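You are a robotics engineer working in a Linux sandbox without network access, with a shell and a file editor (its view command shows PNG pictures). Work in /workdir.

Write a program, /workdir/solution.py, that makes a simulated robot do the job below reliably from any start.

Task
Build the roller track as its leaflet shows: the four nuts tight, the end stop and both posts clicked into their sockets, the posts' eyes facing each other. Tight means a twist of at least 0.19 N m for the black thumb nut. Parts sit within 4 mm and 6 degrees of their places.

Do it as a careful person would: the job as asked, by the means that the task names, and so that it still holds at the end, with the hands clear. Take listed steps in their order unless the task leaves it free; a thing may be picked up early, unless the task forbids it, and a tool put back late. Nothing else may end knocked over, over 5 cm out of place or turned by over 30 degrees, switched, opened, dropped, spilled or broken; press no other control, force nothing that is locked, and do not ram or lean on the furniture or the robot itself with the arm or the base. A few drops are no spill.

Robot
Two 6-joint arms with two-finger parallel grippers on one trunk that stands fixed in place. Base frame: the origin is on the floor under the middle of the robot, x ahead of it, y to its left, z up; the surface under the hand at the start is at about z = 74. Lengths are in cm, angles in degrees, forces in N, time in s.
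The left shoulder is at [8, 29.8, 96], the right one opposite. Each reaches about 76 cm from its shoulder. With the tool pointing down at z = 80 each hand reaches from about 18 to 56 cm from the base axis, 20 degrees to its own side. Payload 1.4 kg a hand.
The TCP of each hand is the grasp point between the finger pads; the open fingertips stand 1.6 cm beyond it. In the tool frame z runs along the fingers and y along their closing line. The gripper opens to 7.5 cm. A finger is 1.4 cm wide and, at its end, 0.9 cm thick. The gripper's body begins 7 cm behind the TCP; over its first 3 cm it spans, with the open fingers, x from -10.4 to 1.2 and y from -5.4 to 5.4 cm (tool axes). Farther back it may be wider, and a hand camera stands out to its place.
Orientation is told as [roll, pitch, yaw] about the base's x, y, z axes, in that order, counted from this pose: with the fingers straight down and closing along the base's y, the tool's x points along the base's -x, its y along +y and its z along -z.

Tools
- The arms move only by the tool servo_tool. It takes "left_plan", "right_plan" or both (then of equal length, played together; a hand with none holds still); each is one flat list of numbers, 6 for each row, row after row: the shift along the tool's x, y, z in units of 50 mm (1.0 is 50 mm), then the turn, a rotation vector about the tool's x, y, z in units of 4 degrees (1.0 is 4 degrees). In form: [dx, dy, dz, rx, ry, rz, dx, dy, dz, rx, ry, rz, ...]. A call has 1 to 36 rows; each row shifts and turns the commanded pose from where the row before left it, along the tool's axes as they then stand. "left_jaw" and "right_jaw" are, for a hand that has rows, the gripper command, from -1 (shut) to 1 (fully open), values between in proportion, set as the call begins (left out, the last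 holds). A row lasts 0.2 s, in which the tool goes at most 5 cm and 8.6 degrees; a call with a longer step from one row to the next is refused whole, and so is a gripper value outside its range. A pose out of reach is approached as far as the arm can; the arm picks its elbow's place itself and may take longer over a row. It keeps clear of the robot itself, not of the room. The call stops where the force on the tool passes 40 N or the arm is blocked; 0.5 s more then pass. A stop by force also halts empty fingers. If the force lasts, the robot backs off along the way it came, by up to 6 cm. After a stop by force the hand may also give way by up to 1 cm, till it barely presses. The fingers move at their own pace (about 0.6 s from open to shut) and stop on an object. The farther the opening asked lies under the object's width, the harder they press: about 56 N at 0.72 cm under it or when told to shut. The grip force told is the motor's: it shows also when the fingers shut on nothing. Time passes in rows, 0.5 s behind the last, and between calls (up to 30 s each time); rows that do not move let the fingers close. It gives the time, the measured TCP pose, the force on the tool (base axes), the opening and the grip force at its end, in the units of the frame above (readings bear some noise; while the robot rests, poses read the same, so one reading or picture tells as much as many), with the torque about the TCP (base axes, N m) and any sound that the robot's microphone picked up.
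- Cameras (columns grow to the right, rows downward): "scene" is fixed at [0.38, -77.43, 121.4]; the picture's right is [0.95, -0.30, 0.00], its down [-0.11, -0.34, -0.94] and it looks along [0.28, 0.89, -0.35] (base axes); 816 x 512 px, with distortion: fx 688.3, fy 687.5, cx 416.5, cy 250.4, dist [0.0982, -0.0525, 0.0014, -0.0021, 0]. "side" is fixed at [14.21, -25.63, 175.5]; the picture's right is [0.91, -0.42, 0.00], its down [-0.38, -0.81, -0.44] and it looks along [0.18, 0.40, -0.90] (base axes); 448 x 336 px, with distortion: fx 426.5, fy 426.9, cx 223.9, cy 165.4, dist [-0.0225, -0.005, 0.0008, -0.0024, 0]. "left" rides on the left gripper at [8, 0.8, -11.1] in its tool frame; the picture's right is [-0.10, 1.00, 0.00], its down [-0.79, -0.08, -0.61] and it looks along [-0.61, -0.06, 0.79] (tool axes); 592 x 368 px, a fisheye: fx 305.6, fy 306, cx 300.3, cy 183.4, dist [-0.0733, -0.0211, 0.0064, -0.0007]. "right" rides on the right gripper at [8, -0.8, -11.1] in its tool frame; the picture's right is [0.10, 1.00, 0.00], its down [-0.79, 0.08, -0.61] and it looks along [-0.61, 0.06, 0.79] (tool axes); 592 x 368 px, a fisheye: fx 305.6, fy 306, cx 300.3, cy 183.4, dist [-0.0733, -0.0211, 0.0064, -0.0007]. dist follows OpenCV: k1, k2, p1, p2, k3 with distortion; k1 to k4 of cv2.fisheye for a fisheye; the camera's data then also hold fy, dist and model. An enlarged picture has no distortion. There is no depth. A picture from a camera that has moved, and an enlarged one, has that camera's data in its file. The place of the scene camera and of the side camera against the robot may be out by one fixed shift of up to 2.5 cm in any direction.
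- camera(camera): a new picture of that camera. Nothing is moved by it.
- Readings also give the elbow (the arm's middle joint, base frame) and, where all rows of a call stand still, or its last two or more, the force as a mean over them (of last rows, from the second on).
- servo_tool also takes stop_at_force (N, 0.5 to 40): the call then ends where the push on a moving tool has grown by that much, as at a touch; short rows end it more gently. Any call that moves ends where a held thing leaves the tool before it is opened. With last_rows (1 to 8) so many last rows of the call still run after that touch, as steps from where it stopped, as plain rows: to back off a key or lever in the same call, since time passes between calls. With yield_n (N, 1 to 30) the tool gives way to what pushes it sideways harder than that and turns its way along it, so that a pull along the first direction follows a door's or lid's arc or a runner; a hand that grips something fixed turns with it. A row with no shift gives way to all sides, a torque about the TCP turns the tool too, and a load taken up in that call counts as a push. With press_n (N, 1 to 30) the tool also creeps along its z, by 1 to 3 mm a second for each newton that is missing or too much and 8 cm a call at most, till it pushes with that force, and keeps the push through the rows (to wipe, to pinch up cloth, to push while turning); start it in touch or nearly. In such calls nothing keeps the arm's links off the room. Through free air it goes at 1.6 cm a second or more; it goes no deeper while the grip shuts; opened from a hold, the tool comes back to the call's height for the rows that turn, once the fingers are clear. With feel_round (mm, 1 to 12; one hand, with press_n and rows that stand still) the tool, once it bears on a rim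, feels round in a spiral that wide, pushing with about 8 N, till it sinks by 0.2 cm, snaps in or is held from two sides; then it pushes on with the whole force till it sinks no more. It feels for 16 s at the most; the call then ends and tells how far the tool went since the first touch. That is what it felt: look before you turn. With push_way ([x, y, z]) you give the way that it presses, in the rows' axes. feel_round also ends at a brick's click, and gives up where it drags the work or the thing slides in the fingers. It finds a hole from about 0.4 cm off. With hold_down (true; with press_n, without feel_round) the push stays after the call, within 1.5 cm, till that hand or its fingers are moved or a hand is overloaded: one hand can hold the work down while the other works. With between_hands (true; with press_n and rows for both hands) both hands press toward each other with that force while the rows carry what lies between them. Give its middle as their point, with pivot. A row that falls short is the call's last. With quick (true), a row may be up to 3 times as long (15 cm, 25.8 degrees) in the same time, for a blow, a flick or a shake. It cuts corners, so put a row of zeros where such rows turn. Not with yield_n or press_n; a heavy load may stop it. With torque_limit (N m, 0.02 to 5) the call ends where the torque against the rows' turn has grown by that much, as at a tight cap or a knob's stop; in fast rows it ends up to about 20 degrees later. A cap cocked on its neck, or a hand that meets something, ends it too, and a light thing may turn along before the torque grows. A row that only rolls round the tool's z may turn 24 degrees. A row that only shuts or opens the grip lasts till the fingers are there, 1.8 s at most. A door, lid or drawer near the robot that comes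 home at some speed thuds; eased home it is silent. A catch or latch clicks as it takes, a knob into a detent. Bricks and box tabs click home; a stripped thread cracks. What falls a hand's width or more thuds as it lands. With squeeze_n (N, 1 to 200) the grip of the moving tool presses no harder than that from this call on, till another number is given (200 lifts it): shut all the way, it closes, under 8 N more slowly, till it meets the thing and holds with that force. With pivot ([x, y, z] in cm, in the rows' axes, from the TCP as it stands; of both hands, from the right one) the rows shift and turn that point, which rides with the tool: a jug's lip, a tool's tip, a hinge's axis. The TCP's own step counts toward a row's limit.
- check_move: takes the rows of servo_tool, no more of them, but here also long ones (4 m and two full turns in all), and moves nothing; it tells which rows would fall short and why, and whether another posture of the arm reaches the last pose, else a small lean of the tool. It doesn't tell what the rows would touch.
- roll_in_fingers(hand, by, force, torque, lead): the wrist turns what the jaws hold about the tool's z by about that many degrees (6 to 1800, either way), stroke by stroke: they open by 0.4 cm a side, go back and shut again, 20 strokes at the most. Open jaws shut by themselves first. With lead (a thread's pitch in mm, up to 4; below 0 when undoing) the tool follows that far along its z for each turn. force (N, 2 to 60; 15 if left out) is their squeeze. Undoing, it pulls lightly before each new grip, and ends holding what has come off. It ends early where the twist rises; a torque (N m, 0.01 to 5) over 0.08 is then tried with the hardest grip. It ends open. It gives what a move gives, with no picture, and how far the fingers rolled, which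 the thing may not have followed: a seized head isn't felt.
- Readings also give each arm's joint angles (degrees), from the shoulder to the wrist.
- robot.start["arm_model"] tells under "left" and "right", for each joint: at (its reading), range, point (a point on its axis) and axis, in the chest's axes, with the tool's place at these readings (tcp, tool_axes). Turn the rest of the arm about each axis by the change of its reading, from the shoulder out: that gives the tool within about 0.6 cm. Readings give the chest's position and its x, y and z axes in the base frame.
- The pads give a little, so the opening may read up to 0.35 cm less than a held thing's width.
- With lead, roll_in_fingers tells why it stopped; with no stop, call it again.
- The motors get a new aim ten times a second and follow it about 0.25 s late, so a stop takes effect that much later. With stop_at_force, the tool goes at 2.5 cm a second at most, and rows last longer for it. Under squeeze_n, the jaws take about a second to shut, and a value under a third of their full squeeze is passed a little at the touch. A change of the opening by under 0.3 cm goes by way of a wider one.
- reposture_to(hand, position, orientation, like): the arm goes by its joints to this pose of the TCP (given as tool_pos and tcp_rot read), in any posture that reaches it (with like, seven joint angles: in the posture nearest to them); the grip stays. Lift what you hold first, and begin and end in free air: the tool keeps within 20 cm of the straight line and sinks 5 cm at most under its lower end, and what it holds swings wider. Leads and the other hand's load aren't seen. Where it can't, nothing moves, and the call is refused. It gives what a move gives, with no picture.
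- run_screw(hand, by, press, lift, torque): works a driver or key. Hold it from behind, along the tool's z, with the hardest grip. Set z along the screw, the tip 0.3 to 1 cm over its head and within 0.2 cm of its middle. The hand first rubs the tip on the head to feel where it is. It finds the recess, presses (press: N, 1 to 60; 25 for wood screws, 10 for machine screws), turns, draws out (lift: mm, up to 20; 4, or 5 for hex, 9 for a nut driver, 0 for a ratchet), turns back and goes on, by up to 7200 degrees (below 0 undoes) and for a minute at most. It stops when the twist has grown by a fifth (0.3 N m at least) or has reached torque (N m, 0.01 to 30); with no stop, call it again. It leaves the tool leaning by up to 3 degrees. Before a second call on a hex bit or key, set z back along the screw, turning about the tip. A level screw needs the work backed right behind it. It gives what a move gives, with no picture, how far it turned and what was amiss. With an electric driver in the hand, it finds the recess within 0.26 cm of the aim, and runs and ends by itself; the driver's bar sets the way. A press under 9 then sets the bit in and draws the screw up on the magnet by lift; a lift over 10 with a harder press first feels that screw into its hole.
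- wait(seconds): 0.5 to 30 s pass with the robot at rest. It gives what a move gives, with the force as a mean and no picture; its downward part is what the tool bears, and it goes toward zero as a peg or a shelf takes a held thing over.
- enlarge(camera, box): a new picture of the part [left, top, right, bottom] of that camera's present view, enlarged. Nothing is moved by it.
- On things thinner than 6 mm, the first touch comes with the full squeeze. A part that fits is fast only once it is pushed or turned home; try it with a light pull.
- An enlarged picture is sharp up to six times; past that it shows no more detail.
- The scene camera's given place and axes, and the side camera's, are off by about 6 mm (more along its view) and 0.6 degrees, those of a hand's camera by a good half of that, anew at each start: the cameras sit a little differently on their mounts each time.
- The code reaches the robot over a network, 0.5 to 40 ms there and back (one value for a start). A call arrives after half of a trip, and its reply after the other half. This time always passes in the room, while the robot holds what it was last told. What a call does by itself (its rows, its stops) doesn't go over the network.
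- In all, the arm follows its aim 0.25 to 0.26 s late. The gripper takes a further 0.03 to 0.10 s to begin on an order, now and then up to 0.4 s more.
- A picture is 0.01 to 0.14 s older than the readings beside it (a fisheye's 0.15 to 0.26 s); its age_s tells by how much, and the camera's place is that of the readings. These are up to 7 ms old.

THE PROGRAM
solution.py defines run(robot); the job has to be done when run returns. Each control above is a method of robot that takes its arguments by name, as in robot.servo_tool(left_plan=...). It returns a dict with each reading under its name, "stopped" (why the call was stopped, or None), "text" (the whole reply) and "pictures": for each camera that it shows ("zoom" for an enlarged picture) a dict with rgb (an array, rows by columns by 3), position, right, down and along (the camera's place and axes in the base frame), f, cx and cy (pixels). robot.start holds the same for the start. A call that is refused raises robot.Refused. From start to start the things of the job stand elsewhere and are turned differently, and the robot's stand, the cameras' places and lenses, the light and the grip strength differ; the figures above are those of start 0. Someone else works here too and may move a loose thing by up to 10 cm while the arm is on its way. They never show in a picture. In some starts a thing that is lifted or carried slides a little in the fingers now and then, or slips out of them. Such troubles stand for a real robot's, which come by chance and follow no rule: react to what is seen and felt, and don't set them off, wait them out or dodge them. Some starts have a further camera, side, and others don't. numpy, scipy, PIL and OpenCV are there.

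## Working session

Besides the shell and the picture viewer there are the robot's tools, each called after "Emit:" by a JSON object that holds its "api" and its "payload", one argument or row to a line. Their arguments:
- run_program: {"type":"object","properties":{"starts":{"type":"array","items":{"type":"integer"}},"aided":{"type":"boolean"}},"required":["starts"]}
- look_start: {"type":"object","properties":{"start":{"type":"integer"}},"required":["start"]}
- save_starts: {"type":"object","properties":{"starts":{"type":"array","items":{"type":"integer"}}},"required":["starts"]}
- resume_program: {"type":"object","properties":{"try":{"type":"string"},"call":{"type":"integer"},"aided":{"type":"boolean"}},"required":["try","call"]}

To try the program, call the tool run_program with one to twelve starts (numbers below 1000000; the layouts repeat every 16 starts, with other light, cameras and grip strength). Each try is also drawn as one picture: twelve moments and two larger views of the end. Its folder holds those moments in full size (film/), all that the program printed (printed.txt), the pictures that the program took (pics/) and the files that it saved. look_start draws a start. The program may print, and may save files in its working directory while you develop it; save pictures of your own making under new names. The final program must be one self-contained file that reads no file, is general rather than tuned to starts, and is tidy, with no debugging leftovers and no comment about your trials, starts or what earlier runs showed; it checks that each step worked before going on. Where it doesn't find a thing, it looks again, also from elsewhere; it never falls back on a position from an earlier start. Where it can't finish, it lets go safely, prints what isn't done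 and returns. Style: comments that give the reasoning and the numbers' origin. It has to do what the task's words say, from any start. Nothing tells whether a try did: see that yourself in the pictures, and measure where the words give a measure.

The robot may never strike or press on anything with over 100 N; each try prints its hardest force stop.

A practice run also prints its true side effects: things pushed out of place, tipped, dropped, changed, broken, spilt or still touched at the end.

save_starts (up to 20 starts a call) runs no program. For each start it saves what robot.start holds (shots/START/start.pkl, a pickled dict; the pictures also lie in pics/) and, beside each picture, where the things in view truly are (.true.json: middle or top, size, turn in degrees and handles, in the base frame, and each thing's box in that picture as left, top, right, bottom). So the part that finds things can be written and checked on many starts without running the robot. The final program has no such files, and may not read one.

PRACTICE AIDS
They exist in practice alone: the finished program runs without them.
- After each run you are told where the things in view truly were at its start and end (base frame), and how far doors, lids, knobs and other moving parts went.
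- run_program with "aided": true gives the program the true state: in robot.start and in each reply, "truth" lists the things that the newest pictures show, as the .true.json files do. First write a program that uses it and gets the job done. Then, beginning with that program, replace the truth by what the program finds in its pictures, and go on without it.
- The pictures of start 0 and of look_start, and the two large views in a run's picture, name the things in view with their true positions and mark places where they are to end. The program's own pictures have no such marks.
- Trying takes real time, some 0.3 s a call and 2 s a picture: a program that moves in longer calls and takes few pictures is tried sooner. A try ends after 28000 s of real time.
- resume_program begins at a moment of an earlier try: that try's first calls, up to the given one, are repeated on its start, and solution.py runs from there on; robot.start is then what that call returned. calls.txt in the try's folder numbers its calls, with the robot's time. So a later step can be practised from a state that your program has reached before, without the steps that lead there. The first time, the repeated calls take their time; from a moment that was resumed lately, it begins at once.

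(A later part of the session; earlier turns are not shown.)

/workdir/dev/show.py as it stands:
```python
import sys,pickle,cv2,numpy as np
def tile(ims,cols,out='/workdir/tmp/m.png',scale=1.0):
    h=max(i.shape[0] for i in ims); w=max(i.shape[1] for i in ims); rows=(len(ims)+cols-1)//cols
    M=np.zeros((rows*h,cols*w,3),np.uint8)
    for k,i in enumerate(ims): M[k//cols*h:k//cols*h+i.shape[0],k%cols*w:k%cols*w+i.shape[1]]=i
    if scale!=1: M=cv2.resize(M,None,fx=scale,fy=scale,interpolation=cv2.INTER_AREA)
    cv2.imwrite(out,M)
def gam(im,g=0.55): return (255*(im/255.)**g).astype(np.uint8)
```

```bash
cd /workdir && cat src/60_plan.py dev/hooks.py dev/e8.py dev/e5.py dev/p1.py dev/lg.sh dev/ck.sh dev/v.py
```

```text
# ----------------------------------------------------------------------------------------------------------- planning

class Part:
    """How a kind of part is handled.

    The fingers close across width, along its y turned by one of yaws, with the TCP at height and at one of the
    offsets along the fingers' breadth. They may come askew by one of rolls and swivels, for the part to right itself
    as they shut. It fits its seat in each of turns. At clear above the seat it is a centimetre over all that is
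    built; it meets the seat at entry above it, and finds its way in when it is no more than play aside.
    """

    def __init__(self, width, height, yaws, turns, clear, entry, play, offsets=(), rolls=(), swivels=()):
        self.width, self.height, self.yaws, self.turns = width, height, yaws, turns
        self.clear, self.entry, self.play = clear, entry, play
        self.offsets, self.rolls, self.swivels = ([0] + [a * s for a in sizes for s in SIGNS]
                                                  for sizes in (offsets, rolls, swivels))


ROUND = tuple(range(0, 360, 20))
PARTS = {  # in the leaflet's order
    "plate": Part(0.6, 3.9, (0, 180), (0, 180), 7.8, 4.6, 0.2, (1.8, 5.4), (5, 10, 15)),
    "roller": Part(2.0, 0.7, (90, -90), (0, 180), 3.9, 2.05, 0.2, (1,), (5, 10, 15, 20)),
    "rail": Part(1.6, 1.8, (0, 180), (0, 180), 3.6, 2.2, 0.12, (3, 6, 9.5), (4, 8, 12, 15)),
    "nut": Part(2.42, 1.85, ROUND, ROUND, 2.6, 1.0, 0.18),
    "stop": Part(0.96, 7.0, (90, -90), (0, 180), 8.2, 0.8, 0.13, (), (5, 10), (15, 30, 45)),
    "reflector": Part(1.94, 7.9, (0, 90, 180, 270), (0,), 7.0, 0.8, 0.13, (), (5,), (15, 30)),
}
PARTS["sender"] = PARTS["reflector"]
SEATS = {
    "plate": [shift(0, GAUGE * s, BED_TOP) for s in SIGNS],
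    "roller": [shift(PITCH * i, 0, 4.4) for i in range(-2, 3)],
    "rail": [shift(0, GAUGE * s, PILLAR_TOP) for s in SIGNS],
    "nut": [shift(STUD_X * sx, GAUGE * sy, RAIL_TOP) for sx in SIGNS for sy in SIGNS],
    "stop": [shift(STUD_X, 0, BED_TOP)],
    "reflector": [shift(0, SOCKET_Y, BED_TOP) @ Rz(180)],
    "sender": [shift(0, -SOCKET_Y, BED_TOP)],
}
FLAT = ("rail", "nut")  # these are gripped with the fingertips nearly on the table


def clearance(bodies, things, least):
    """The narrowest gap between any of the (solid, pose) bodies and any of the things, up to least."""
    corners = np.array([apply(M, solid.bounds) for solid, M in bodies])
    for thing in things:
        back, (low, high) = inv(thing.pose), thing.solid.bounds[[0, -1]]
        C = apply(back, corners)
        for k in np.flatnonzero(((C.max(1) > low - least) & (C.min(1) < high + least)).all(1)):
            solid, N = bodies[k][0], back @ bodies[k][1]
            for a, P in ((thing.solid, apply(N, solid.points)), (solid, apply(inv(N), thing.solid.points))):
                P = P[((P > a.bounds[0] - least) & (P < a.bounds[-1] + least)).all(1)]
                least = min(least, a.gap(P).min()) if len(P) else least
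            if least < 0:
                return least
    return least


class Grasp:
    """pick is the tool's pose on the part as the fingers come, hold its pose once they have righted the part.

    Costs here and below are rough ranks of risk; a plan under 2 is an easy one.
    """

    def __init__(self, kind, yaw, offset, pitch, roll, swivel, last):
        part, flat = PARTS[kind], kind in FLAT
        lean, tip = np.abs(np.sin(np.radians([pitch, roll]))), TIP * flat
        # A leaning fingertip must be higher by what its corner dips. A post's head reaches out toward its eye.
        at = shift(y=0.2 * (kind in POSTS)) @ Rz(yaw) @ shift(offset, 0, part.height - tip + flat * 0.6 * lean[0])
        hand = Ry(pitch) @ shift(z=tip) @ DOWN
        self.pick = shift(z=flat * lean[1] * (part.width / 2 + 0.6)) @ at @ Rz(swivel) @ Rx(roll) @ hand
        self.hold, self.roll, self.swivel = at @ hand, roll, swivel
        self.opening = part.width + (0.7 if kind == "roller" else 1.4 if flat else 2) + abs(swivel) / 20
        self.cost = (roll / {"roller": 25, "plate": 10}.get(kind, 7)) ** 2 + (swivel / 25) ** 2
        self.cost += abs(pitch) / 50 + abs(offset) / 30
        if last:  # a leaning or off-centre hold makes a part harder to aim
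            self.cost += (pitch / 30) ** 2 + (offset / 6) ** 2


def hover(M):
    """The pose back along the fingers from which a part is first looked at, with the fingertips over all parts."""
    return M @ shift(z=min(M[2, 3] - TABLE - 12.5, -5) / -M[2, 2])


@functools.lru_cache(None)
def grasps(kind, last):
    """All grasps, cheapest first. The last hold on a nut is upright, so that the hand can turn it."""
    part = PARTS[kind]
    pitches = (0,) if last and kind == "nut" else (0, -6, -12, -18, -26, -34, -42, 8, 16, 24, 30)
    return sorted((Grasp(kind, *way, last) for way in itertools.product(
        part.yaws, part.offsets, pitches, part.rolls, part.swivels)), key=lambda grasp: grasp.cost)


class Plan:
    """An arm takes a thing with a grasp to a goal: its seat in the bed's frame or, without one, a spot on the table."""

    def __init__(self, cost, thing, arm, grasp, goal):
        self.cost, self.thing, self.arm, self.grasp, self.goal = cost, thing, arm, grasp, goal
        self.seat = self.grip = None


class Planner(Scene):
    def strain(self, arm, *poses):
        """A cost for coming near a joint's stop, where there is little room to correct."""
        margin = np.inf
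        for M in poses:
            margin = min(margin, arm.margin(M))
            if margin < 2:
                return np.inf
        return max(14 - margin, 0) / 10

    def crowding(self, arm, thing, poses, width, swept=()):
        """A cost for the nearness of other things and of the table to the hand, and to the thing at the swept poses."""
        bodies = [body for M in poses for body in arm.bodies(M, width)] + [(thing.solid, M) for M in swept]
        if min(apply(M, solid.corners)[:, 2].min() for solid, M in bodies if solid in (PALM, CAMERA)) < TABLE + 1:
            return np.inf
        others = self.others(thing)
        loose = [t for t in others if not t.holder and t.kind in LOOSE]
        # The gap as a share of a comfortable one; a part that can be knocked over gets 0.7 cm more.
        gap = min(clearance(bodies, [t for t in others if t not in loose], 0.8) / 0.8,
                  clearance(bodies, [t for t in loose if t.kind in FLAT], 1.5) / 1.5,
                  (clearance(bodies, [t for t in loose if t.kind in STANDING], 2.2) - 0.7) / 1.5)
        if gap < 0.12:
            return np.inf
        near = self.clutter[norm(self.clutter - poses[0][:3, 3]) < 25]
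        unknown = min([solid.gap(apply(inv(M), near)).min() for solid, M in bodies if len(near)] + [1.0])
        return 4 * (1 - gap) ** 2 + 2 * (1 - max(unknown, 0))

    def room(self, arm, thing, grasp):
        """A cost for what is in the way of a grasp, or hides the thing from the camera just before it."""
        M = thing.pose @ grasp.pick
        swept = [M @ inv(grasp.hold)] if grasp.swivel else []
        cost = self.crowding(arm, thing, [M @ shift(z=-back) for back in (0, 2, 5, 8)], grasp.opening, swept)
        P, eye = apply(thing.pose, thing.solid.points[::3]), (M @ shift(z=-2) @ arm.mount)[:3, 3]
        hidden = [other.solid.hides(apply(inv(other.pose), P), apply(inv(other.pose), eye), 0.3)
                  for other in self.others(thing) if not thing.holder and norm(other.middle - eye) < 20]
        return cost + (4 * np.any(hidden, 0).mean() if hidden else 0)

    def best_goal(self, arm, thing, hold, goals, bound):
        """The cheapest of the (cost, pose) goals, which come in the order of their costs, for a part that is held so."""
        part, ranked, best = PARTS[thing.kind], [], (np.inf, None)
        for cost, goal in goals:
            if cost >= bound or len(ranked) >= 25:
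                break
            cost += self.strain(arm, goal @ hold, shift(z=part.clear) @ goal @ hold)
            ranked += [(cost, goal)] if cost < bound else []
        for cost, goal in sorted(ranked, key=first):
            if cost < min(best[0], bound):
                M = goal @ hold
                best = min(best, (cost + self.crowding(arm, thing, [M, M @ shift(z=-2)], part.width + 0.7), goal), key=first)
        return best

    def cheapest(self, thing, goals, last, bound=25.0):
        """The cheapest plan under a bound that takes a thing to one of the goals, or None."""
        best, known, pose = None, {}, thing.pose
        for grasp, arm in itertools.product(grasps(thing.kind, last), self.arms):
            if grasp.cost + goals[0][0] >= bound:
                break
            key = arm.side, grasp.hold.tobytes()
            cost = grasp.cost + known.get(key, goals[0])[0]
            if cost < bound:
                own = grasp.cost + self.strain(arm, pose @ grasp.pick, hover(pose @ grasp.pick))
                if own + goals[0][0] < bound and key not in known:
                    known[key] = self.best_goal(arm, thing, grasp.hold, goals, bound)
                cost = own + known.get(key, goals[0])[0]
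            if cost < bound:
                cost += self.room(arm, thing, grasp)
            if cost < bound:
                best, bound = Plan(cost, thing, arm, grasp, known[key][1]), cost - 0.3
        return best

    def seatings(self, kind, seat):
        """The poses in which a part fills its seat, with their costs."""
        rolls = (0, -8, 8, -16, 16) if kind == "roller" else (0,)
        return [(abs(roll) / 40, self.bed.pose @ seat @ Rz(a) @ Ry(roll)) for roll in rolls for a in PARTS[kind].turns]

    def spots(self, thing, seat):
        """Free poses on the table, with the cost of going on from each to the seat, cheapest first."""
        holds, goals = [], self.seatings(thing.kind, seat)
        for grasp, arm in itertools.product(grasps(thing.kind, True), self.arms):
            bound = min([cost for cost, _, _ in holds] + [8]) + 0.7
            if not grasp.roll and not grasp.swivel and grasp.cost < bound:
                holds.append((grasp.cost + self.best_goal(arm, thing, grasp.hold, goals, bound)[0], arm, grasp))
        holds = sorted(holds, key=first)[:4]
        corner, cell = np.array([21.0, -30.0]), 0.5  # nearer to the robot the table may end
        cells = box(*(np.arange(a, a + 80, cell) for a in corner), [TABLE])
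        free = self.vacant(cells, self.others(thing), 0).reshape(160, 160)
        free[tuple(np.round((self.clutter[:, :2] - corner) / cell).astype(int).clip(0, 159).T)] = False
        gaps = cv2.distanceTransform(np.pad(free[1:-1, 1:-1], 1).astype(np.uint8), cv2.DIST_L2, 5) * cell
        cells, found = cells.reshape(160, 160, 3)[:90:4, ::4].reshape(-1, 3), []
        for angle in range(0, 180 if thing.kind == "nut" else 360, 90 if thing.kind == "nut" else 15):
            P = (cells[:, None, :2] + apply(Rz(angle), thing.solid.points)[:, :2] - corner) / cell
            gap = gaps[tuple(np.moveaxis(np.round(P).astype(int).clip(0, 159), -1, 0))].min(1)
            for k in np.flatnonzero(gap > 1.5)[::1 + (thing.kind != "rail") * 2]:
                M = shift(*cells[k]) @ Rz(angle)
                cost = min(cost + self.strain(arm, hover(M @ grasp.pick), M @ grasp.pick) for cost, arm, grasp in holds)
                found.append((cost + max(4.5 - gap[k], 0) / 3 + norm(cells[k] - thing.middle) / 100, M))
        return sorted((spot for spot in found if spot[0] < np.inf), key=first)

    def plan(self, things, seat, relay=True):
        """The best way to fill a seat with one of the things: at once or, if that is hard, by way of a free spot."""
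        best = None
        for thing in things:
            if not best or best.cost > 2:
                best = self.cheapest(thing, self.seatings(thing.kind, seat), True, best.cost - 1 if best else 25) or best
        if best:
            best.seat = inv(self.bed.pose) @ best.goal
        for thing in things:
            if relay and thing.kind in LOOSE and (not best or best.seat is not None and best.cost > 3):
                spots = self.spots(thing, seat)
                best = spots and self.cheapest(thing, spots, False, best.cost - 0.5 if best else 25) or best
        return best

    def raking(self, rail):
        """The best way to hook the shut fingers behind an end of a far rail and draw it in: (arm, pose on it, pull)."""
        ways = []
        for arm, end, lean, spin in itertools.product(self.arms, pair(9), (24, 30, 36, 42), range(-110, 111, 20)):
            A = rail.pose @ shift(end)
            A = A @ Rz(180 * (apply(inv(A), arm.base)[1] > 0))  # its y now points away from the arm
            swing = np.degrees(np.arctan2(*(apply(A, (0, 2.5, 0)) - arm.base)[1::-1]))
            M = inv(A) @ shift(*A[:3, 3]) @ Rz(swing) @ Ry(-lean) @ Rz(spin) @ DOWN
            P = np.vstack([apply(M, finger.points) for finger in SOLID_FINGERS])
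            low = P[:, 2].min()  # the fingertips go 0.2 cm over the table and 0.6 cm behind the rail
            M = A @ shift(0, 1.4 - P[P[:, 2] < low + 1.1, 1].min(), 0.2 - low) @ M
            for pull in (7, 4):
                cost = lean / 20 + 8 / pull + self.strain(arm, M, hover(M))
                if cost < np.inf:
                    way, pivot = -pull * A[:3, 1], rail.pose @ shift(-end * 1.2)
                    swung = np.sign(np.cross(A[:3, 3] - pivot[:3, 3], way)[2]) * np.degrees(pull / 20)
                    cost += self.crowding(arm, rail, [M, M @ shift(z=-4), shift(*way / 2) @ M, shift(*way) @ M], 0,
                                          [pivot @ Rz(swung * t) @ inv(pivot) @ rail.pose for t in (0.3, 0.7, 1.1)])
                    ways.append((cost, arm, inv(rail.pose) @ M, way))
        return min([way for way in ways if way[0] < np.inf], key=first, default=[None])[1:]



# ==== development hooks (not part of the final program) ====
import pickle as _pk, os as _os, time as _time, glob as _glob, traceback as _tb
np.set_printoptions(suppress=True,precision=2,linewidth=200,legacy='1.25')
_LOG=open('log.txt','w',buffering=1) if not globals().get('OFFLINE') else None
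_NV=[0]; _SC=[]
def _clock(): return max([x.reply['clock'] for x in getattr(_SC[0],'arms',[])] or [0]) if _SC else 0
def LOG(*a):
    print('[%.1f v%d]'%(_clock(),_NV[0]-1),*[('%.2f'%x if isinstance(x,float) else x) for x in a],file=_LOG)
_START=int(_os.getcwd().split('start')[-1].split('_')[0]) if 'start' in _os.getcwd() else 0
if not globals().get('OFFLINE'):
    _vi=View.__init__
    def _vinit(self,arm,picture):
        _vi(self,arm,picture); self.index=_NV[0]; _NV[0]+=1; ts=_SC[0].things
        _os.makedirs('views',exist_ok=True)
        _pk.dump(dict(side=arm.side,width=arm.width,pic={**picture,'rgb':None},told_mount=arm.told_mount,mount=arm.mount,offsets=arm.offsets,base=arm.base,told_base=arm.told_base,first=arm.first,errors=arm.errors,lash=arm.lash,white=arm.white,clock=arm.reply['clock'],
                      held=arm.held and (arm.held.kind,arm.held.local),hi=arm.held and ts.index(arm.held),things=[(t.kind,t.pose) for t in ts],holders=[ts.index(t.holder) if t.holder in ts else None for t in ts]),open('views/%d.pkl'%self.index,'wb'))
    View.__init__=_vinit
    _si=Scene.__init__
    def _sinit(self,*a): _SC.append(self); self.things=[]; _si(self,*a)
    Scene.__init__=_sinit
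def CHECK(job,name):
    "pickles the job's state for resume_program"
    robot=job.arms[0].robot; pics=[a.reply.get('pictures') for a in job.arms]
    class P(_pk.Pickler):
        def persistent_id(s,o):
            if o is robot: return 'robot'
            if isinstance(o,View) or o is not None and any(o is p for p in pics): return 'none'
            if isinstance(o,type) and globals().get(o.__name__) is o: return o.__name__
    with open('ck_%.2f_%s.pkl'%(_clock(),name.replace(' ','-')),'wb') as f: P(f).dump(job)
    LOG('CHECK',name,'cpu %.0f'%_time.process_time())
def RESTORE(cls,robot,f=None):
    if f is None:
        fs=_glob.glob('/workdir/tmp/ck/%d_*.pkl'%_START); t=lambda f: float(f.split('_')[-1][:-4]); f=min(fs,key=lambda f:abs(t(f)-robot.start['clock'])); LOG('restored',f,robot.start['clock'])
    class U(_pk.Unpickler):
        def persistent_load(s,k): return robot if k=='robot' else None if k=='none' else globals().get(k,cls)
    job=U(open(f,'rb')).load(); job.__class__=cls; _SC[:]=[job]; return job
def COMPARE(job):
    T=_pk.load(open('/workdir/tmp/truth.pkl','rb'))[_START%16]; o=''
    for t in job.things:
        c=[(norm(t.middle[:2]-m[:2]),(heading(t.pose)-y+180)%360-180) for n,m,y in T if t.kind in n.replace('reflector post','reflector')]
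        if c: d,a=min(c); o+=' %s %.1f'%(t.kind[:3],d)+(' (%.0f)'%a if t.kind in POSTS else '')
    LOG('vs truth',o)
def SKIP(cls,robot):
    "takes the survey of this start from an earlier try"
    f=sorted(_glob.glob('/workdir/runs/*_start%d/ck_*_survey.pkl'%_START))[-1]; job=RESTORE(cls,robot,f)
    for a in job.arms: a.read=None; a.lash=np.zeros(6); a.note(robot.start); a.restart()
    return job
KINDS=('rail','nut','stop','reflector','sender')
def run(robot):
    try:
        job=RESTORE(Hands,robot) if robot.start['clock']>1 else SKIP(Hands,robot)
        for kind in KINDS:
          for k,seat in enumerate(SEATS[kind]):
            if any(t.holder is job.bed and t.kind==kind and norm(t.local[:3,3]-seat[:3,3])<1.5 for t in job.things): continue
            if kind=='nut' and not any(t.holder is job.bed and t.kind=='rail' and t.local[1,3]*seat[1,3]>0 for t in job.things): continue
            for attempt in range(2):
                t0=_time.process_time(); plan=None
                for thing in sorted([t for t in job.things if t.kind==kind and t.holder is not job.bed],key=lambda t:norm(t.middle-job.arms[0].base-(25,0,0))):
                    plan=job.direct(thing,job.goals(kind,seat),job.arms[:1],kind=='nut') or job.direct(thing,job.goals(kind,seat),job.arms[1:],kind=='nut')
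                    if plan: break
                if not plan: LOG('NO PLAN',kind); break
                LOG('PLAN',kind,plan.arm.side,plan.cost,plan.pick[:3,3],'tilt %.0f'%tilt(plan.pick),_time.process_time()-t0)
                arm=plan.arm
                try: job.pick(thing,plan)
                except Astray as e: LOG(e); job.seek(thing); continue
                s=inv(job.bed.pose)@plan.goal
                s=min([inv(job.bed.pose)@g for c,g in job.goals(kind,seat)],key=lambda g:norm(twist(inv(g)@s)))
                job.insert(plan,s)
                if kind=='nut':
                    job.plan=plan; CHECK(job,'nuton%d'%k)
                    for i in range(3):
                        r=robot.roll_in_fingers(hand=arm.side,by=720,force=15,torque=0.3,lead=2); arm.note(r); arm.restart(); LOG('roll',job.misfit(thing,s).mean(0),r['text'].replace('\n',' | '))
                        if r['stopped']: break
                job.release(arm,job.bed); thing.local=s
                v=arm.look(thing.bounds,4); job.locate(job.bed,v,False); f=Fit([thing],[v],(.2,.2,.3,1,1,1),(.3,.15,.08),job.things); LOG('placed',f.x,f.score)
                CHECK(job,'%s%d'%(kind,k)); break
    except Exception: LOG(_tb.format_exc())
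def run(robot):
    try:
        if robot.start['clock']>1: job=RESTORE(Hands,robot)
        else: job=Hands(robot); job.survey(); COMPARE(job); CHECK(job,'survey')
        for kind in PARTS:
            for k,seat in enumerate(SEATS[kind]):
                if any(t.holder is job.bed and t.kind==kind and norm(t.local[:3,3]-seat[:3,3])<1.5 for t in job.things): continue
                t0=_time.process_time(); plan=None
                for thing in sorted([t for t in job.things if t.kind==kind and t.holder is not job.bed],key=lambda t:norm(t.middle-job.arms[0].base-(25,0,0))):
                    plan=job.direct(thing,job.goals(kind,seat),job.arms[:1],kind=='nut') or job.direct(thing,job.goals(kind,seat),job.arms[1:],kind=='nut')
                    if plan: break
                if not plan: LOG('NO PLAN',kind); continue
                LOG('PLAN',kind,plan.arm.side,plan.cost,twist(inv(plan.hold)@plan.pick),twist(plan.hold@DOWN),_time.process_time()-t0)
                arm=plan.arm; job.pick(thing,plan); s=inv(job.bed.pose)@plan.goal
                s=min([inv(job.bed.pose)@g for c,g in job.goals(kind,seat)],key=lambda g:norm(twist(inv(g)@s)))
                job.insert(plan,s)
                if kind=='nut':
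                    CHECK(job,'nuton%d'%k)
                    for i in range(3):
                        r=robot.roll_in_fingers(hand=arm.side,by=720,force=15,torque=0.3,lead=2); arm.note(r); arm.restart(); LOG('roll',job.misfit(thing,s).mean(0),r['text'])
                        if r['stopped']: break
                job.release(arm,job.bed); thing.local=s
                v=arm.look(thing.bounds,4); job.locate(job.bed,v,False); f=Fit([thing],[v],(.2,.2,.3,1,1,1),(.3,.15,.08),job.things); LOG('placed',f.x,f.score)
                CHECK(job,'%s%d'%(kind,k))
    except Exception: LOG(_tb.format_exc())
from off import *
import off
base=job_from('016_start17','survey')
def layout(L,d=0):
    job=job_from('016_start17','survey'); T=TRUTH[L]; g=lambda k:[(m,y) for n,m,y in T if k in n]
    for a in job.arms: a.correct(np.array([0,0,0,d,0,0,0,0,0.]))
    (m,y),=g('bed'); job.bed=Thing('bed',shift(m[0],m[1],74)@Rz(y)); job.things=[job.bed]
    for k,h,S,dy in (('roller','tray',IN_TRAY,0),('plate','rack',IN_RACK,0)):
        m=np.mean([m for m,y in g(k)],0); H=Thing(h,shift(m[0],m[1],74)@Rz(g(k)[0][1])); job.things+=[H]+[Thing(k,M,H) for M in S]
    for k,n in (('rail','rail'),('nut','nut'),('sender','sender'),('reflector','reflector'),('stop','stop')):
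        job.things+=[Thing(k,shift(m[0],m[1],74)@Rz(y+180*(k=='reflector'))) for m,y in g(n)]
    far=max(g('rail'),key=lambda r:r[0][0]); job.leaflet.local=LEAF.get(L,shift(max(t.bounds[:,0].max() for t in job.things)+5,-6,74)); job.things.append(job.leaflet); job.clutter=np.zeros((0,3)); return job
LEAF={}
for f in glob.glob('/workdir/runs/*/ck_*survey.pkl'):
    r=f.split('/')[-2]
    try: j=job_from(r,'survey'); LEAF[int(r.split('start')[1])%16]=j.leaflet.pose
    except Exception as e: pass
if __name__=='__main__':
 d=float(sys.argv[1])
 for L in map(int,sys.argv[2:]):
  job=layout(L,d); o=''; t0=time.time()
  for kind in PARTS:
    o+='\n   '*(kind in('rail','nut'))+' '+kind[:3]
    for seat in SEATS[kind]:
      for i in range(4):
        ts=sorted([t for t in job.things if t.kind==kind and t.holder is not job.bed],key=lambda t:norm(t.middle-job.arms[0].base))
        if not ts: break
        p=job.plan(ts,seat)
        if kind=='rail' and (not p or p.cost>6.5):
            r=job.raking(ts[0])
            if r:
                t=ts[0]; a,H,way=r; e=-np.sign(H[0,3])*10.8; pv=t.pose@shift(e); sw=np.sign(np.cross((t.pose@H)[:3,3]-pv[:3,3],way)[2])*np.degrees((norm(way)-.6)/20)
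                t.local=pv@Rz(sw)@inv(pv)@t.pose; o+=' RAKE%s%.0f/%.0f(%s)'%(a.side[0],norm(way),tilt(H),p and round(p.cost,1)); continue
        if not p: o+=' NONE'; break
        g=p.grasp; H=g.hold; pit=np.degrees(np.arctan2(H[2,0],-H[2,2]))
        o+=' %s%.1f'%(p.arm.side[0],p.cost)+('(o%.0f p%.0f r%d s%d)'%(abs(H[0,3]),pit,g.roll,g.swivel) if p.cost>2 and kind in('rail','plate') or g.swivel else '')
        if p.seat is not None: p.thing.local,p.thing.holder=p.seat,job.bed; break
        p.thing.local=p.goal; o+='>[%.0f,%.0f]'%tuple(p.goal[:2,3])
  print(L,'%.0fs'%(time.time()-t0),o,flush=True)
#!/bin/bash
grep -E '^\[|Error|Trouble|line ' /workdir/runs/$1*/log.txt | grep -v calib | sed -E 's/ +/ /g; s/\[ /[/g; s/ \]/]/g; s/([ [-])0\./\1./g' | cut -c1-${2:-170}
#!/bin/bash
# ck.sh run : checkpoints with their call numbers; makes them the current ones for RESTORE
python3 - "$1" <<'P'
import sys,glob,pickle,shutil,os
d=glob.glob('/workdir/runs/'+sys.argv[1]+'*')[0]; calls=[l.split() for l in open(d+'/calls.txt') if l[0].isdigit()]; s=d.split('start')[-1].split('_')[0]; o=[]
for f in glob.glob('/workdir/tmp/ck/%s_*.pkl'%s): os.remove(f)
for f in glob.glob(d+'/ck_*.pkl'):
    _,t,name=os.path.basename(f)[:-4].split('_'); t=float(t); shutil.copy(f,'/workdir/tmp/ck/%s_%.2f.pkl'%(s,t))
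    c=[c for c in calls if abs(float(c[1])-t)<0.06]; o.append((t,name,c[-1][0] if c else '?'))
print(os.path.basename(d),' '.join('%s:%s'%x[1:] for x in sorted(o)))
P
from off import *
# v.py run idx... : draws views with the things as known at that time (or from a checkpoint: -c name; -n: as known at the next view)
a=sys.argv[1:]; ck=None; sc=None
if '-c' in a: i=a.index('-c'); ck=job_from(a[0],a[i+1]); del a[i:i+2]
if '-s' in a: i=a.index('-s'); sc=float(a[i+1]); del a[i:i+2]
bare='-b' in a; nxt='-n' in a; a=[x for x in a if x not in('-b','-n')]
ims=[]
for v in load(a[0],list(map(int,a[1:]))):
    T=ck.things if ck else v.things
    if nxt:
        m=pickle.load(open(rundir(a[0])+'/views/%d.pkl'%(v.index+1),'rb')); T=[Thing(k,v.tool@m['held'][1] if i==m['hi']==v.meta['hi'] else p) for i,(k,p) in enumerate(m['things'])]
    ims.append(draw(v,[] if bare else T,sc or (1 if len(a)<6 else .66)))
tile(ims,2 if len(ims)<5 else 3)
```

```bash
cd /workdir && cat dev/off.py && ls runs | tail -30 && dev/lg.sh 018 150 | tail -70
```

```text
import os; os.environ['OMP_NUM_THREADS']=os.environ['OPENBLAS_NUM_THREADS']='1'
import pickle,glob,time,sys,numpy as np,cv2
from show import tile,gam
OFFLINE=True
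exec(compile(''.join(open(f).read() for f in sorted(glob.glob('/workdir/src/*.py'))),'src','exec'))
np.set_printoptions(suppress=True,precision=2,linewidth=200)
LOG=print
START=pickle.load(open('/workdir/shots/0/start.pkl','rb')); TRUTH=pickle.load(open('/workdir/tmp/truth.pkl','rb'))
class _R: start=START
def rundir(r): return glob.glob(f'/workdir/runs/{r}*')[0]
def load(r,idx=None,arms=None):
    d=rundir(r); fs=sorted(glob.glob(d+'/pics/*_zoom.png'),key=lambda f:int(os.path.basename(f).split('_')[0])); ms=sorted(int(os.path.basename(f)[:-4]) for f in glob.glob(d+'/views/*.pkl')); out=[]
    for i,f in zip(ms,fs[-len(ms):] if len(fs)>len(ms) else fs):
        if idx is not None and i not in idx: continue
        m=pickle.load(open(f'{d}/views/{i}.pkl','rb'))
        a=Arm(_R,m['side']) if arms is None else arms.setdefault(m['side'],Arm(_R,m['side']))
        for k in('told_mount','mount','offsets','base','width'): setattr(a,k,m[k])
        a.lash=m.get('lash',np.zeros(6)); a.white=m.get('white'); a.told_base=m.get('told_base',m['base']); a.first=m.get('first',a.first); a.errors=m.get('errors',a.errors)
        v=View(a,{**m['pic'],'rgb':np.ascontiguousarray(cv2.imread(f)[:,:,::-1])}); v.meta=m; v.index=i
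        v.things=[Thing(k,p) for k,p in m['things']]; out.append(v)
        for t,h in zip(v.things,m.get('holders',[])):
            if h is not None: t.put(t.pose,v.things[h])
        a.read=v.read; a.lash=np.zeros(6)
        if m.get('hi') is not None: a.held=v.things[m['hi']]; a.held.put(v.tool@m['held'][1],a)
    return out
def draw(v,items=(),scale=1,g=0.8,label=None):
    im=cv2.resize(gam(v.rgb[:,:,::-1],g),None,fx=scale,fy=scale,interpolation=cv2.INTER_CUBIC if scale>1 else cv2.INTER_AREA)
    for t in items:
        m=Match(v,[t],0.05,items)
        if not len(m.P): continue
        w=m.hits(np.eye(4))
        for p,k in zip(m.px,w): cv2.circle(im,tuple(np.round(((p+.5)*scale-.5)*8).astype(int)),7,(0,255,0) if k>0.3 else (255,0,255),-1,cv2.LINE_AA,3)
    cv2.putText(im,label or str(v.index),(3,14),0,.5,(0,0,255),1,cv2.LINE_AA); return im
def job_from(run,name,cls=None):
    g=dict(globals()); g['OFFLINE']=True; exec(open('/workdir/dev/hooks.py').read(),g)
    return g['RESTORE'](cls or globals().get('Job',Hands),None,sorted(glob.glob(rundir(run)+'/ck_*_%s.pkl'%name))[-1])
007_start9
008_start0
009_start16
009_start17
009_start18
009_start19
009_start20
009_start21
009_start22
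009_start25
009_start26
009_start27
009_start29
009_start30
010_start16
010_start27
011_start16
011_start27
012_start27
013_start16
014_start16
015_start16
016_start17
016_start18
016_start19
016_start20
017_start16
018_start17
018_start18
018_start20
/workdir/runs/018_start18/log.txt:[633.9 v60] off [-1.53 .42 1.35 -1.4 .36 1.33] [-8. 11. 16.]
/workdir/runs/018_start18/log.txt:[635.2 v60] off [-1.47 .41 1.35 -1.35 .35 1.32] [-4.6 7.9 14.8]
/workdir/runs/018_start18/log.txt:[636.6 v60] off [-1.45 .41 1.37 -1.33 .35 1.32] [-2.5 7. 10.1]
/workdir/runs/018_start18/log.txt:[637.9 v61] locate bed [.26 .21 .03 .08 .15 -1.28] .81 627
/workdir/runs/018_start18/log.txt:[637.9 v61] grip [. .02 . .42 -.01 .12] .58 or [.15 .01 .08 .42 .27 .14] .60 102
/workdir/runs/018_start18/log.txt:[637.9 v61] off [-1.86 .41 1.33 -1.65 .31 1.29] [-3.5 10. 14.9]
/workdir/runs/018_start18/log.txt:[640.0 v61] off [-1.91 .43 1.36 -1.71 .34 1.33] [-3.7 11.9 14.]
/workdir/runs/018_start18/log.txt:[641.4 v61] off [-1.88 .47 1.41 -1.67 .38 1.38] [-1.3 12. 6.]
/workdir/runs/018_start18/log.txt:[642.7 v61] off [-1.86 .44 1.37 -1.66 .34 1.37] [-8.5 9.7 16.]
/workdir/runs/018_start18/log.txt:[644.1 v61] off [-1.94 .43 1.36 -1.74 .34 1.37] [-4.8 11.1 16.9]
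/workdir/runs/018_start18/log.txt:[645.4 v61] off [-1.94 .44 1.36 -1.73 .34 1.37] [-7.8 10.7 17.4]
/workdir/runs/018_start18/log.txt:[647.8 v61] peck [-2.82 .43 1.39 -2.59 .32 1.59] [-10.1 2.7 18.9]
/workdir/runs/018_start18/log.txt:[647.8 v62] locate bed [-.36 -.04 .04 .06 .32 .65] .80 571
/workdir/runs/018_start18/log.txt:[647.8 v62] grip [. .02 . .42 -. .14] .57 or [-.23 .02 -.27 .42 .62 .16] .61 114
/workdir/runs/018_start18/log.txt:[647.8 v62] seen [-2.45 .36 1.4 -2.27 .28 1.59] [-10.1 2.7 18.9]
/workdir/runs/018_start18/log.txt:[650.2 v62] off [-1.67 .24 1.34 -1.59 .2 1.44] [-6.5 5.3 14.4]
/workdir/runs/018_start18/log.txt:[651.5 v62] off [-1.5 .32 1.35 -1.37 .26 1.34] [-3.2 7.1 12.]
/workdir/runs/018_start18/log.txt:[652.9 v62] off [-1.48 .34 1.34 -1.35 .27 1.34] [-9.8 11.4 20.1]
/workdir/runs/018_start18/log.txt:[654.2 v62] off [-1.55 .38 1.36 -1.41 .32 1.34] [-5.8 11.1 15.3]
/workdir/runs/018_start18/log.txt:[655.6 v62] off [-1.55 .39 1.34 -1.41 .33 1.32] [-9.7 10.4 20.9]
/workdir/runs/018_start18/log.txt:[656.9 v62] off [-1.57 .39 1.34 -1.43 .32 1.33] [-6.6 11.1 17.8]
/workdir/runs/018_start18/log.txt:[658.3 v63] locate bed [.36 .1 -.04 .01 -.26 -.63] .81 629
/workdir/runs/018_start18/log.txt:[658.3 v63] grip [. .03 . .41 -. .2] .58 or [-.17 .03 -.3 .41 -.42 .21] .61 104
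/workdir/runs/018_start18/log.txt:[658.3 v63] off [-1.97 .4 1.36 -1.79 .32 1.36] [-7.9 10.4 16.7]
/workdir/runs/018_start18/log.txt:[660.2 v63] off [-1.99 .4 1.34 -1.81 .31 1.34] [-5.7 10.7 18.6]
/workdir/runs/018_start18/log.txt:[661.6 v63] off [-1.93 .4 1.36 -1.76 .32 1.38] [-9.3 9.4 17.9]
/workdir/runs/018_start18/log.txt:[663.0 v63] off [-1.92 .36 1.28 -1.76 .28 1.32] [-11.5 10.5 21.7]
/workdir/runs/018_start18/log.txt:[664.3 v63] off [-1.92 .38 1.39 -1.75 .3 1.42] [-7. 8.7 13.4]
/workdir/runs/018_start18/log.txt:[665.7 v63] off [-1.91 .42 1.4 -1.74 .34 1.38] [-4. 8.3 13.2]
/workdir/runs/018_start18/log.txt:[668.0 v63] peck [-2.81 .41 1.38 -2.6 .31 1.55] [-10.5 1.5 17.9]
/workdir/runs/018_start18/log.txt:[668.0 v64] locate bed [-.38 -.1 .06 . .25 .69] .79 555
/workdir/runs/018_start18/log.txt:[668.0 v64] grip [. .04 . .39 . .23] .59 or [-.23 .04 -.28 .39 .1 .25] .62 112
/workdir/runs/018_start18/log.txt:[668.0 v64] seen [-2.43 .4 1.37 -2.28 .33 1.53] [-10.5 1.5 17.9]
/workdir/runs/018_start18/log.txt:[670.4 v64] off [-1.67 .29 1.35 -1.6 .26 1.45] [-7.3 6. 13.8]
/workdir/runs/018_start18/log.txt:[671.8 v64] off [-1.49 .33 1.36 -1.39 .28 1.35] [-2.2 7.4 10.9]
/workdir/runs/018_start18/log.txt:[673.1 v64] off [-1.61 .39 1.35 -1.5 .34 1.34] [-8.2 10.1 17.4]
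/workdir/runs/018_start18/log.txt:[674.5 v64] off [-1.64 .31 1.23 -1.53 .26 1.24] [-11.5 9. 21.9]
/workdir/runs/018_start18/log.txt:[675.8 v64] off [-1.61 .34 1.32 -1.5 .29 1.34] [-5.6 9.6 14.2]
/workdir/runs/018_start18/log.txt:[677.2 v64] off [-1.63 .34 1.32 -1.52 .29 1.34] [-8.7 11.4 19.3]
/workdir/runs/018_start18/log.txt:[678.5 v65] locate bed [.39 .09 -.05 .01 -.19 -.63] .81 629
/workdir/runs/018_start18/log.txt:[678.5 v65] grip [.01 .02 . .34 -. .18] .61 or [.06 .02 -.02 .35 .28 .18] .64 108
/workdir/runs/018_start18/log.txt:[678.5 v65] off [-2. .35 1.33 -1.84 .27 1.37] [-10.5 8.4 20.8]
/workdir/runs/018_start18/log.txt:[680.6 v65] off [-2. .37 1.37 -1.85 .3 1.4] [-3.6 10.6 13.]
/workdir/runs/018_start18/log.txt:[682.0 v65] off [-2.01 .39 1.36 -1.85 .32 1.39] [-7.6 13.2 18.4]
/workdir/runs/018_start18/log.txt:[683.4 v65] off [-2.06 .39 1.35 -1.91 .32 1.42] [-10. 13.3 19.3]
/workdir/runs/018_start18/log.txt:[684.7 v65] off [-1.98 .43 1.38 -1.83 .36 1.39] [-6.7 7.9 15.7]
/workdir/runs/018_start18/log.txt:[686.0 v65] off [-1.98 .46 1.4 -1.83 .39 1.4] [-8.3 10.2 17.8]
/workdir/runs/018_start18/log.txt:[688.4 v65] peck [-3.01 .41 1.43 -2.84 .34 1.65] [-6. 1.1 14.4]
/workdir/runs/018_start18/log.txt:[688.4 v66] locate bed [-.34 -.12 .02 -.01 -.02 .73] .79 549
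/workdir/runs/018_start18/log.txt:[688.4 v66] grip [-. .02 -. .39 -. .2] .58 or [.22 .02 .07 .39 -.61 .21] .63 116
/workdir/runs/018_start18/log.txt:[688.4 v66] seen [-2.63 .42 1.41 -2.53 .37 1.63] [-6. 1.1 14.4]
/workdir/runs/018_start18/log.txt:[691.0 v66] Traceback (most recent call last):
/workdir/runs/018_start18/log.txt: File "solution.py", line 1475, in run
/workdir/runs/018_start18/log.txt: File "solution.py", line 1388, in insert
/workdir/runs/018_start18/log.txt: raise Trouble("the %s does not go in" % thing.kind)
/workdir/runs/018_start18/log.txt:<run_path>.Trouble: the stop does not go in
/workdir/runs/018_start20/log.txt:[.0 v-1] PLAN rail left 3.98 [6.49 .52 2.23] tilt 27 .58
/workdir/runs/018_start20/log.txt:[8.1 v0] locate rail [-1.12 -.13 -.08 -.48 -.14 .07] .67 290
/workdir/runs/018_start20/log.txt:[10.5 v1] locate rail [.12 -.03 .13 -.04 .09 .02] .62 378
/workdir/runs/018_start20/log.txt:[17.4 v1] down [-.06 .23 -.27 -.41 -.15 -.03] [-3.9 1.9 .7]
/workdir/runs/018_start20/log.txt:[20.0 v1] down [-.14 .3 -.1 -.47 -.11 .04] [2.5 -.4 5.]
/workdir/runs/018_start20/log.txt:[21.9 v1] shut 1.53 55.00 [-.1 .23 -.1 -.54 -.16 .05]
/workdir/runs/018_start20/log.txt:[23.4 v2] grip [.01 -.08 .01 .28 -.02 1.25] .51 or [.63 -.08 .26 .35 -1.25 1.35] .75 207
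/workdir/runs/018_start20/log.txt:[26.2 v2] Traceback (most recent call last):
/workdir/runs/018_start20/log.txt: File "solution.py", line 1475, in run
/workdir/runs/018_start20/log.txt: File "solution.py", line 1373, in insert
/workdir/runs/018_start20/log.txt: File "solution.py", line 1003, in go
/workdir/runs/018_start20/log.txt: File "solution.py", line 880, in travel
/workdir/runs/018_start20/log.txt: raise Trouble("the arm was stopped on its way: %s" % (self.reply["stopped"] or "out of reach"))
/workdir/runs/018_start20/log.txt:<run_path>.Trouble: the arm was stopped on its way: stopped in row 9 (left hand): the held thing left the tool; the 
```

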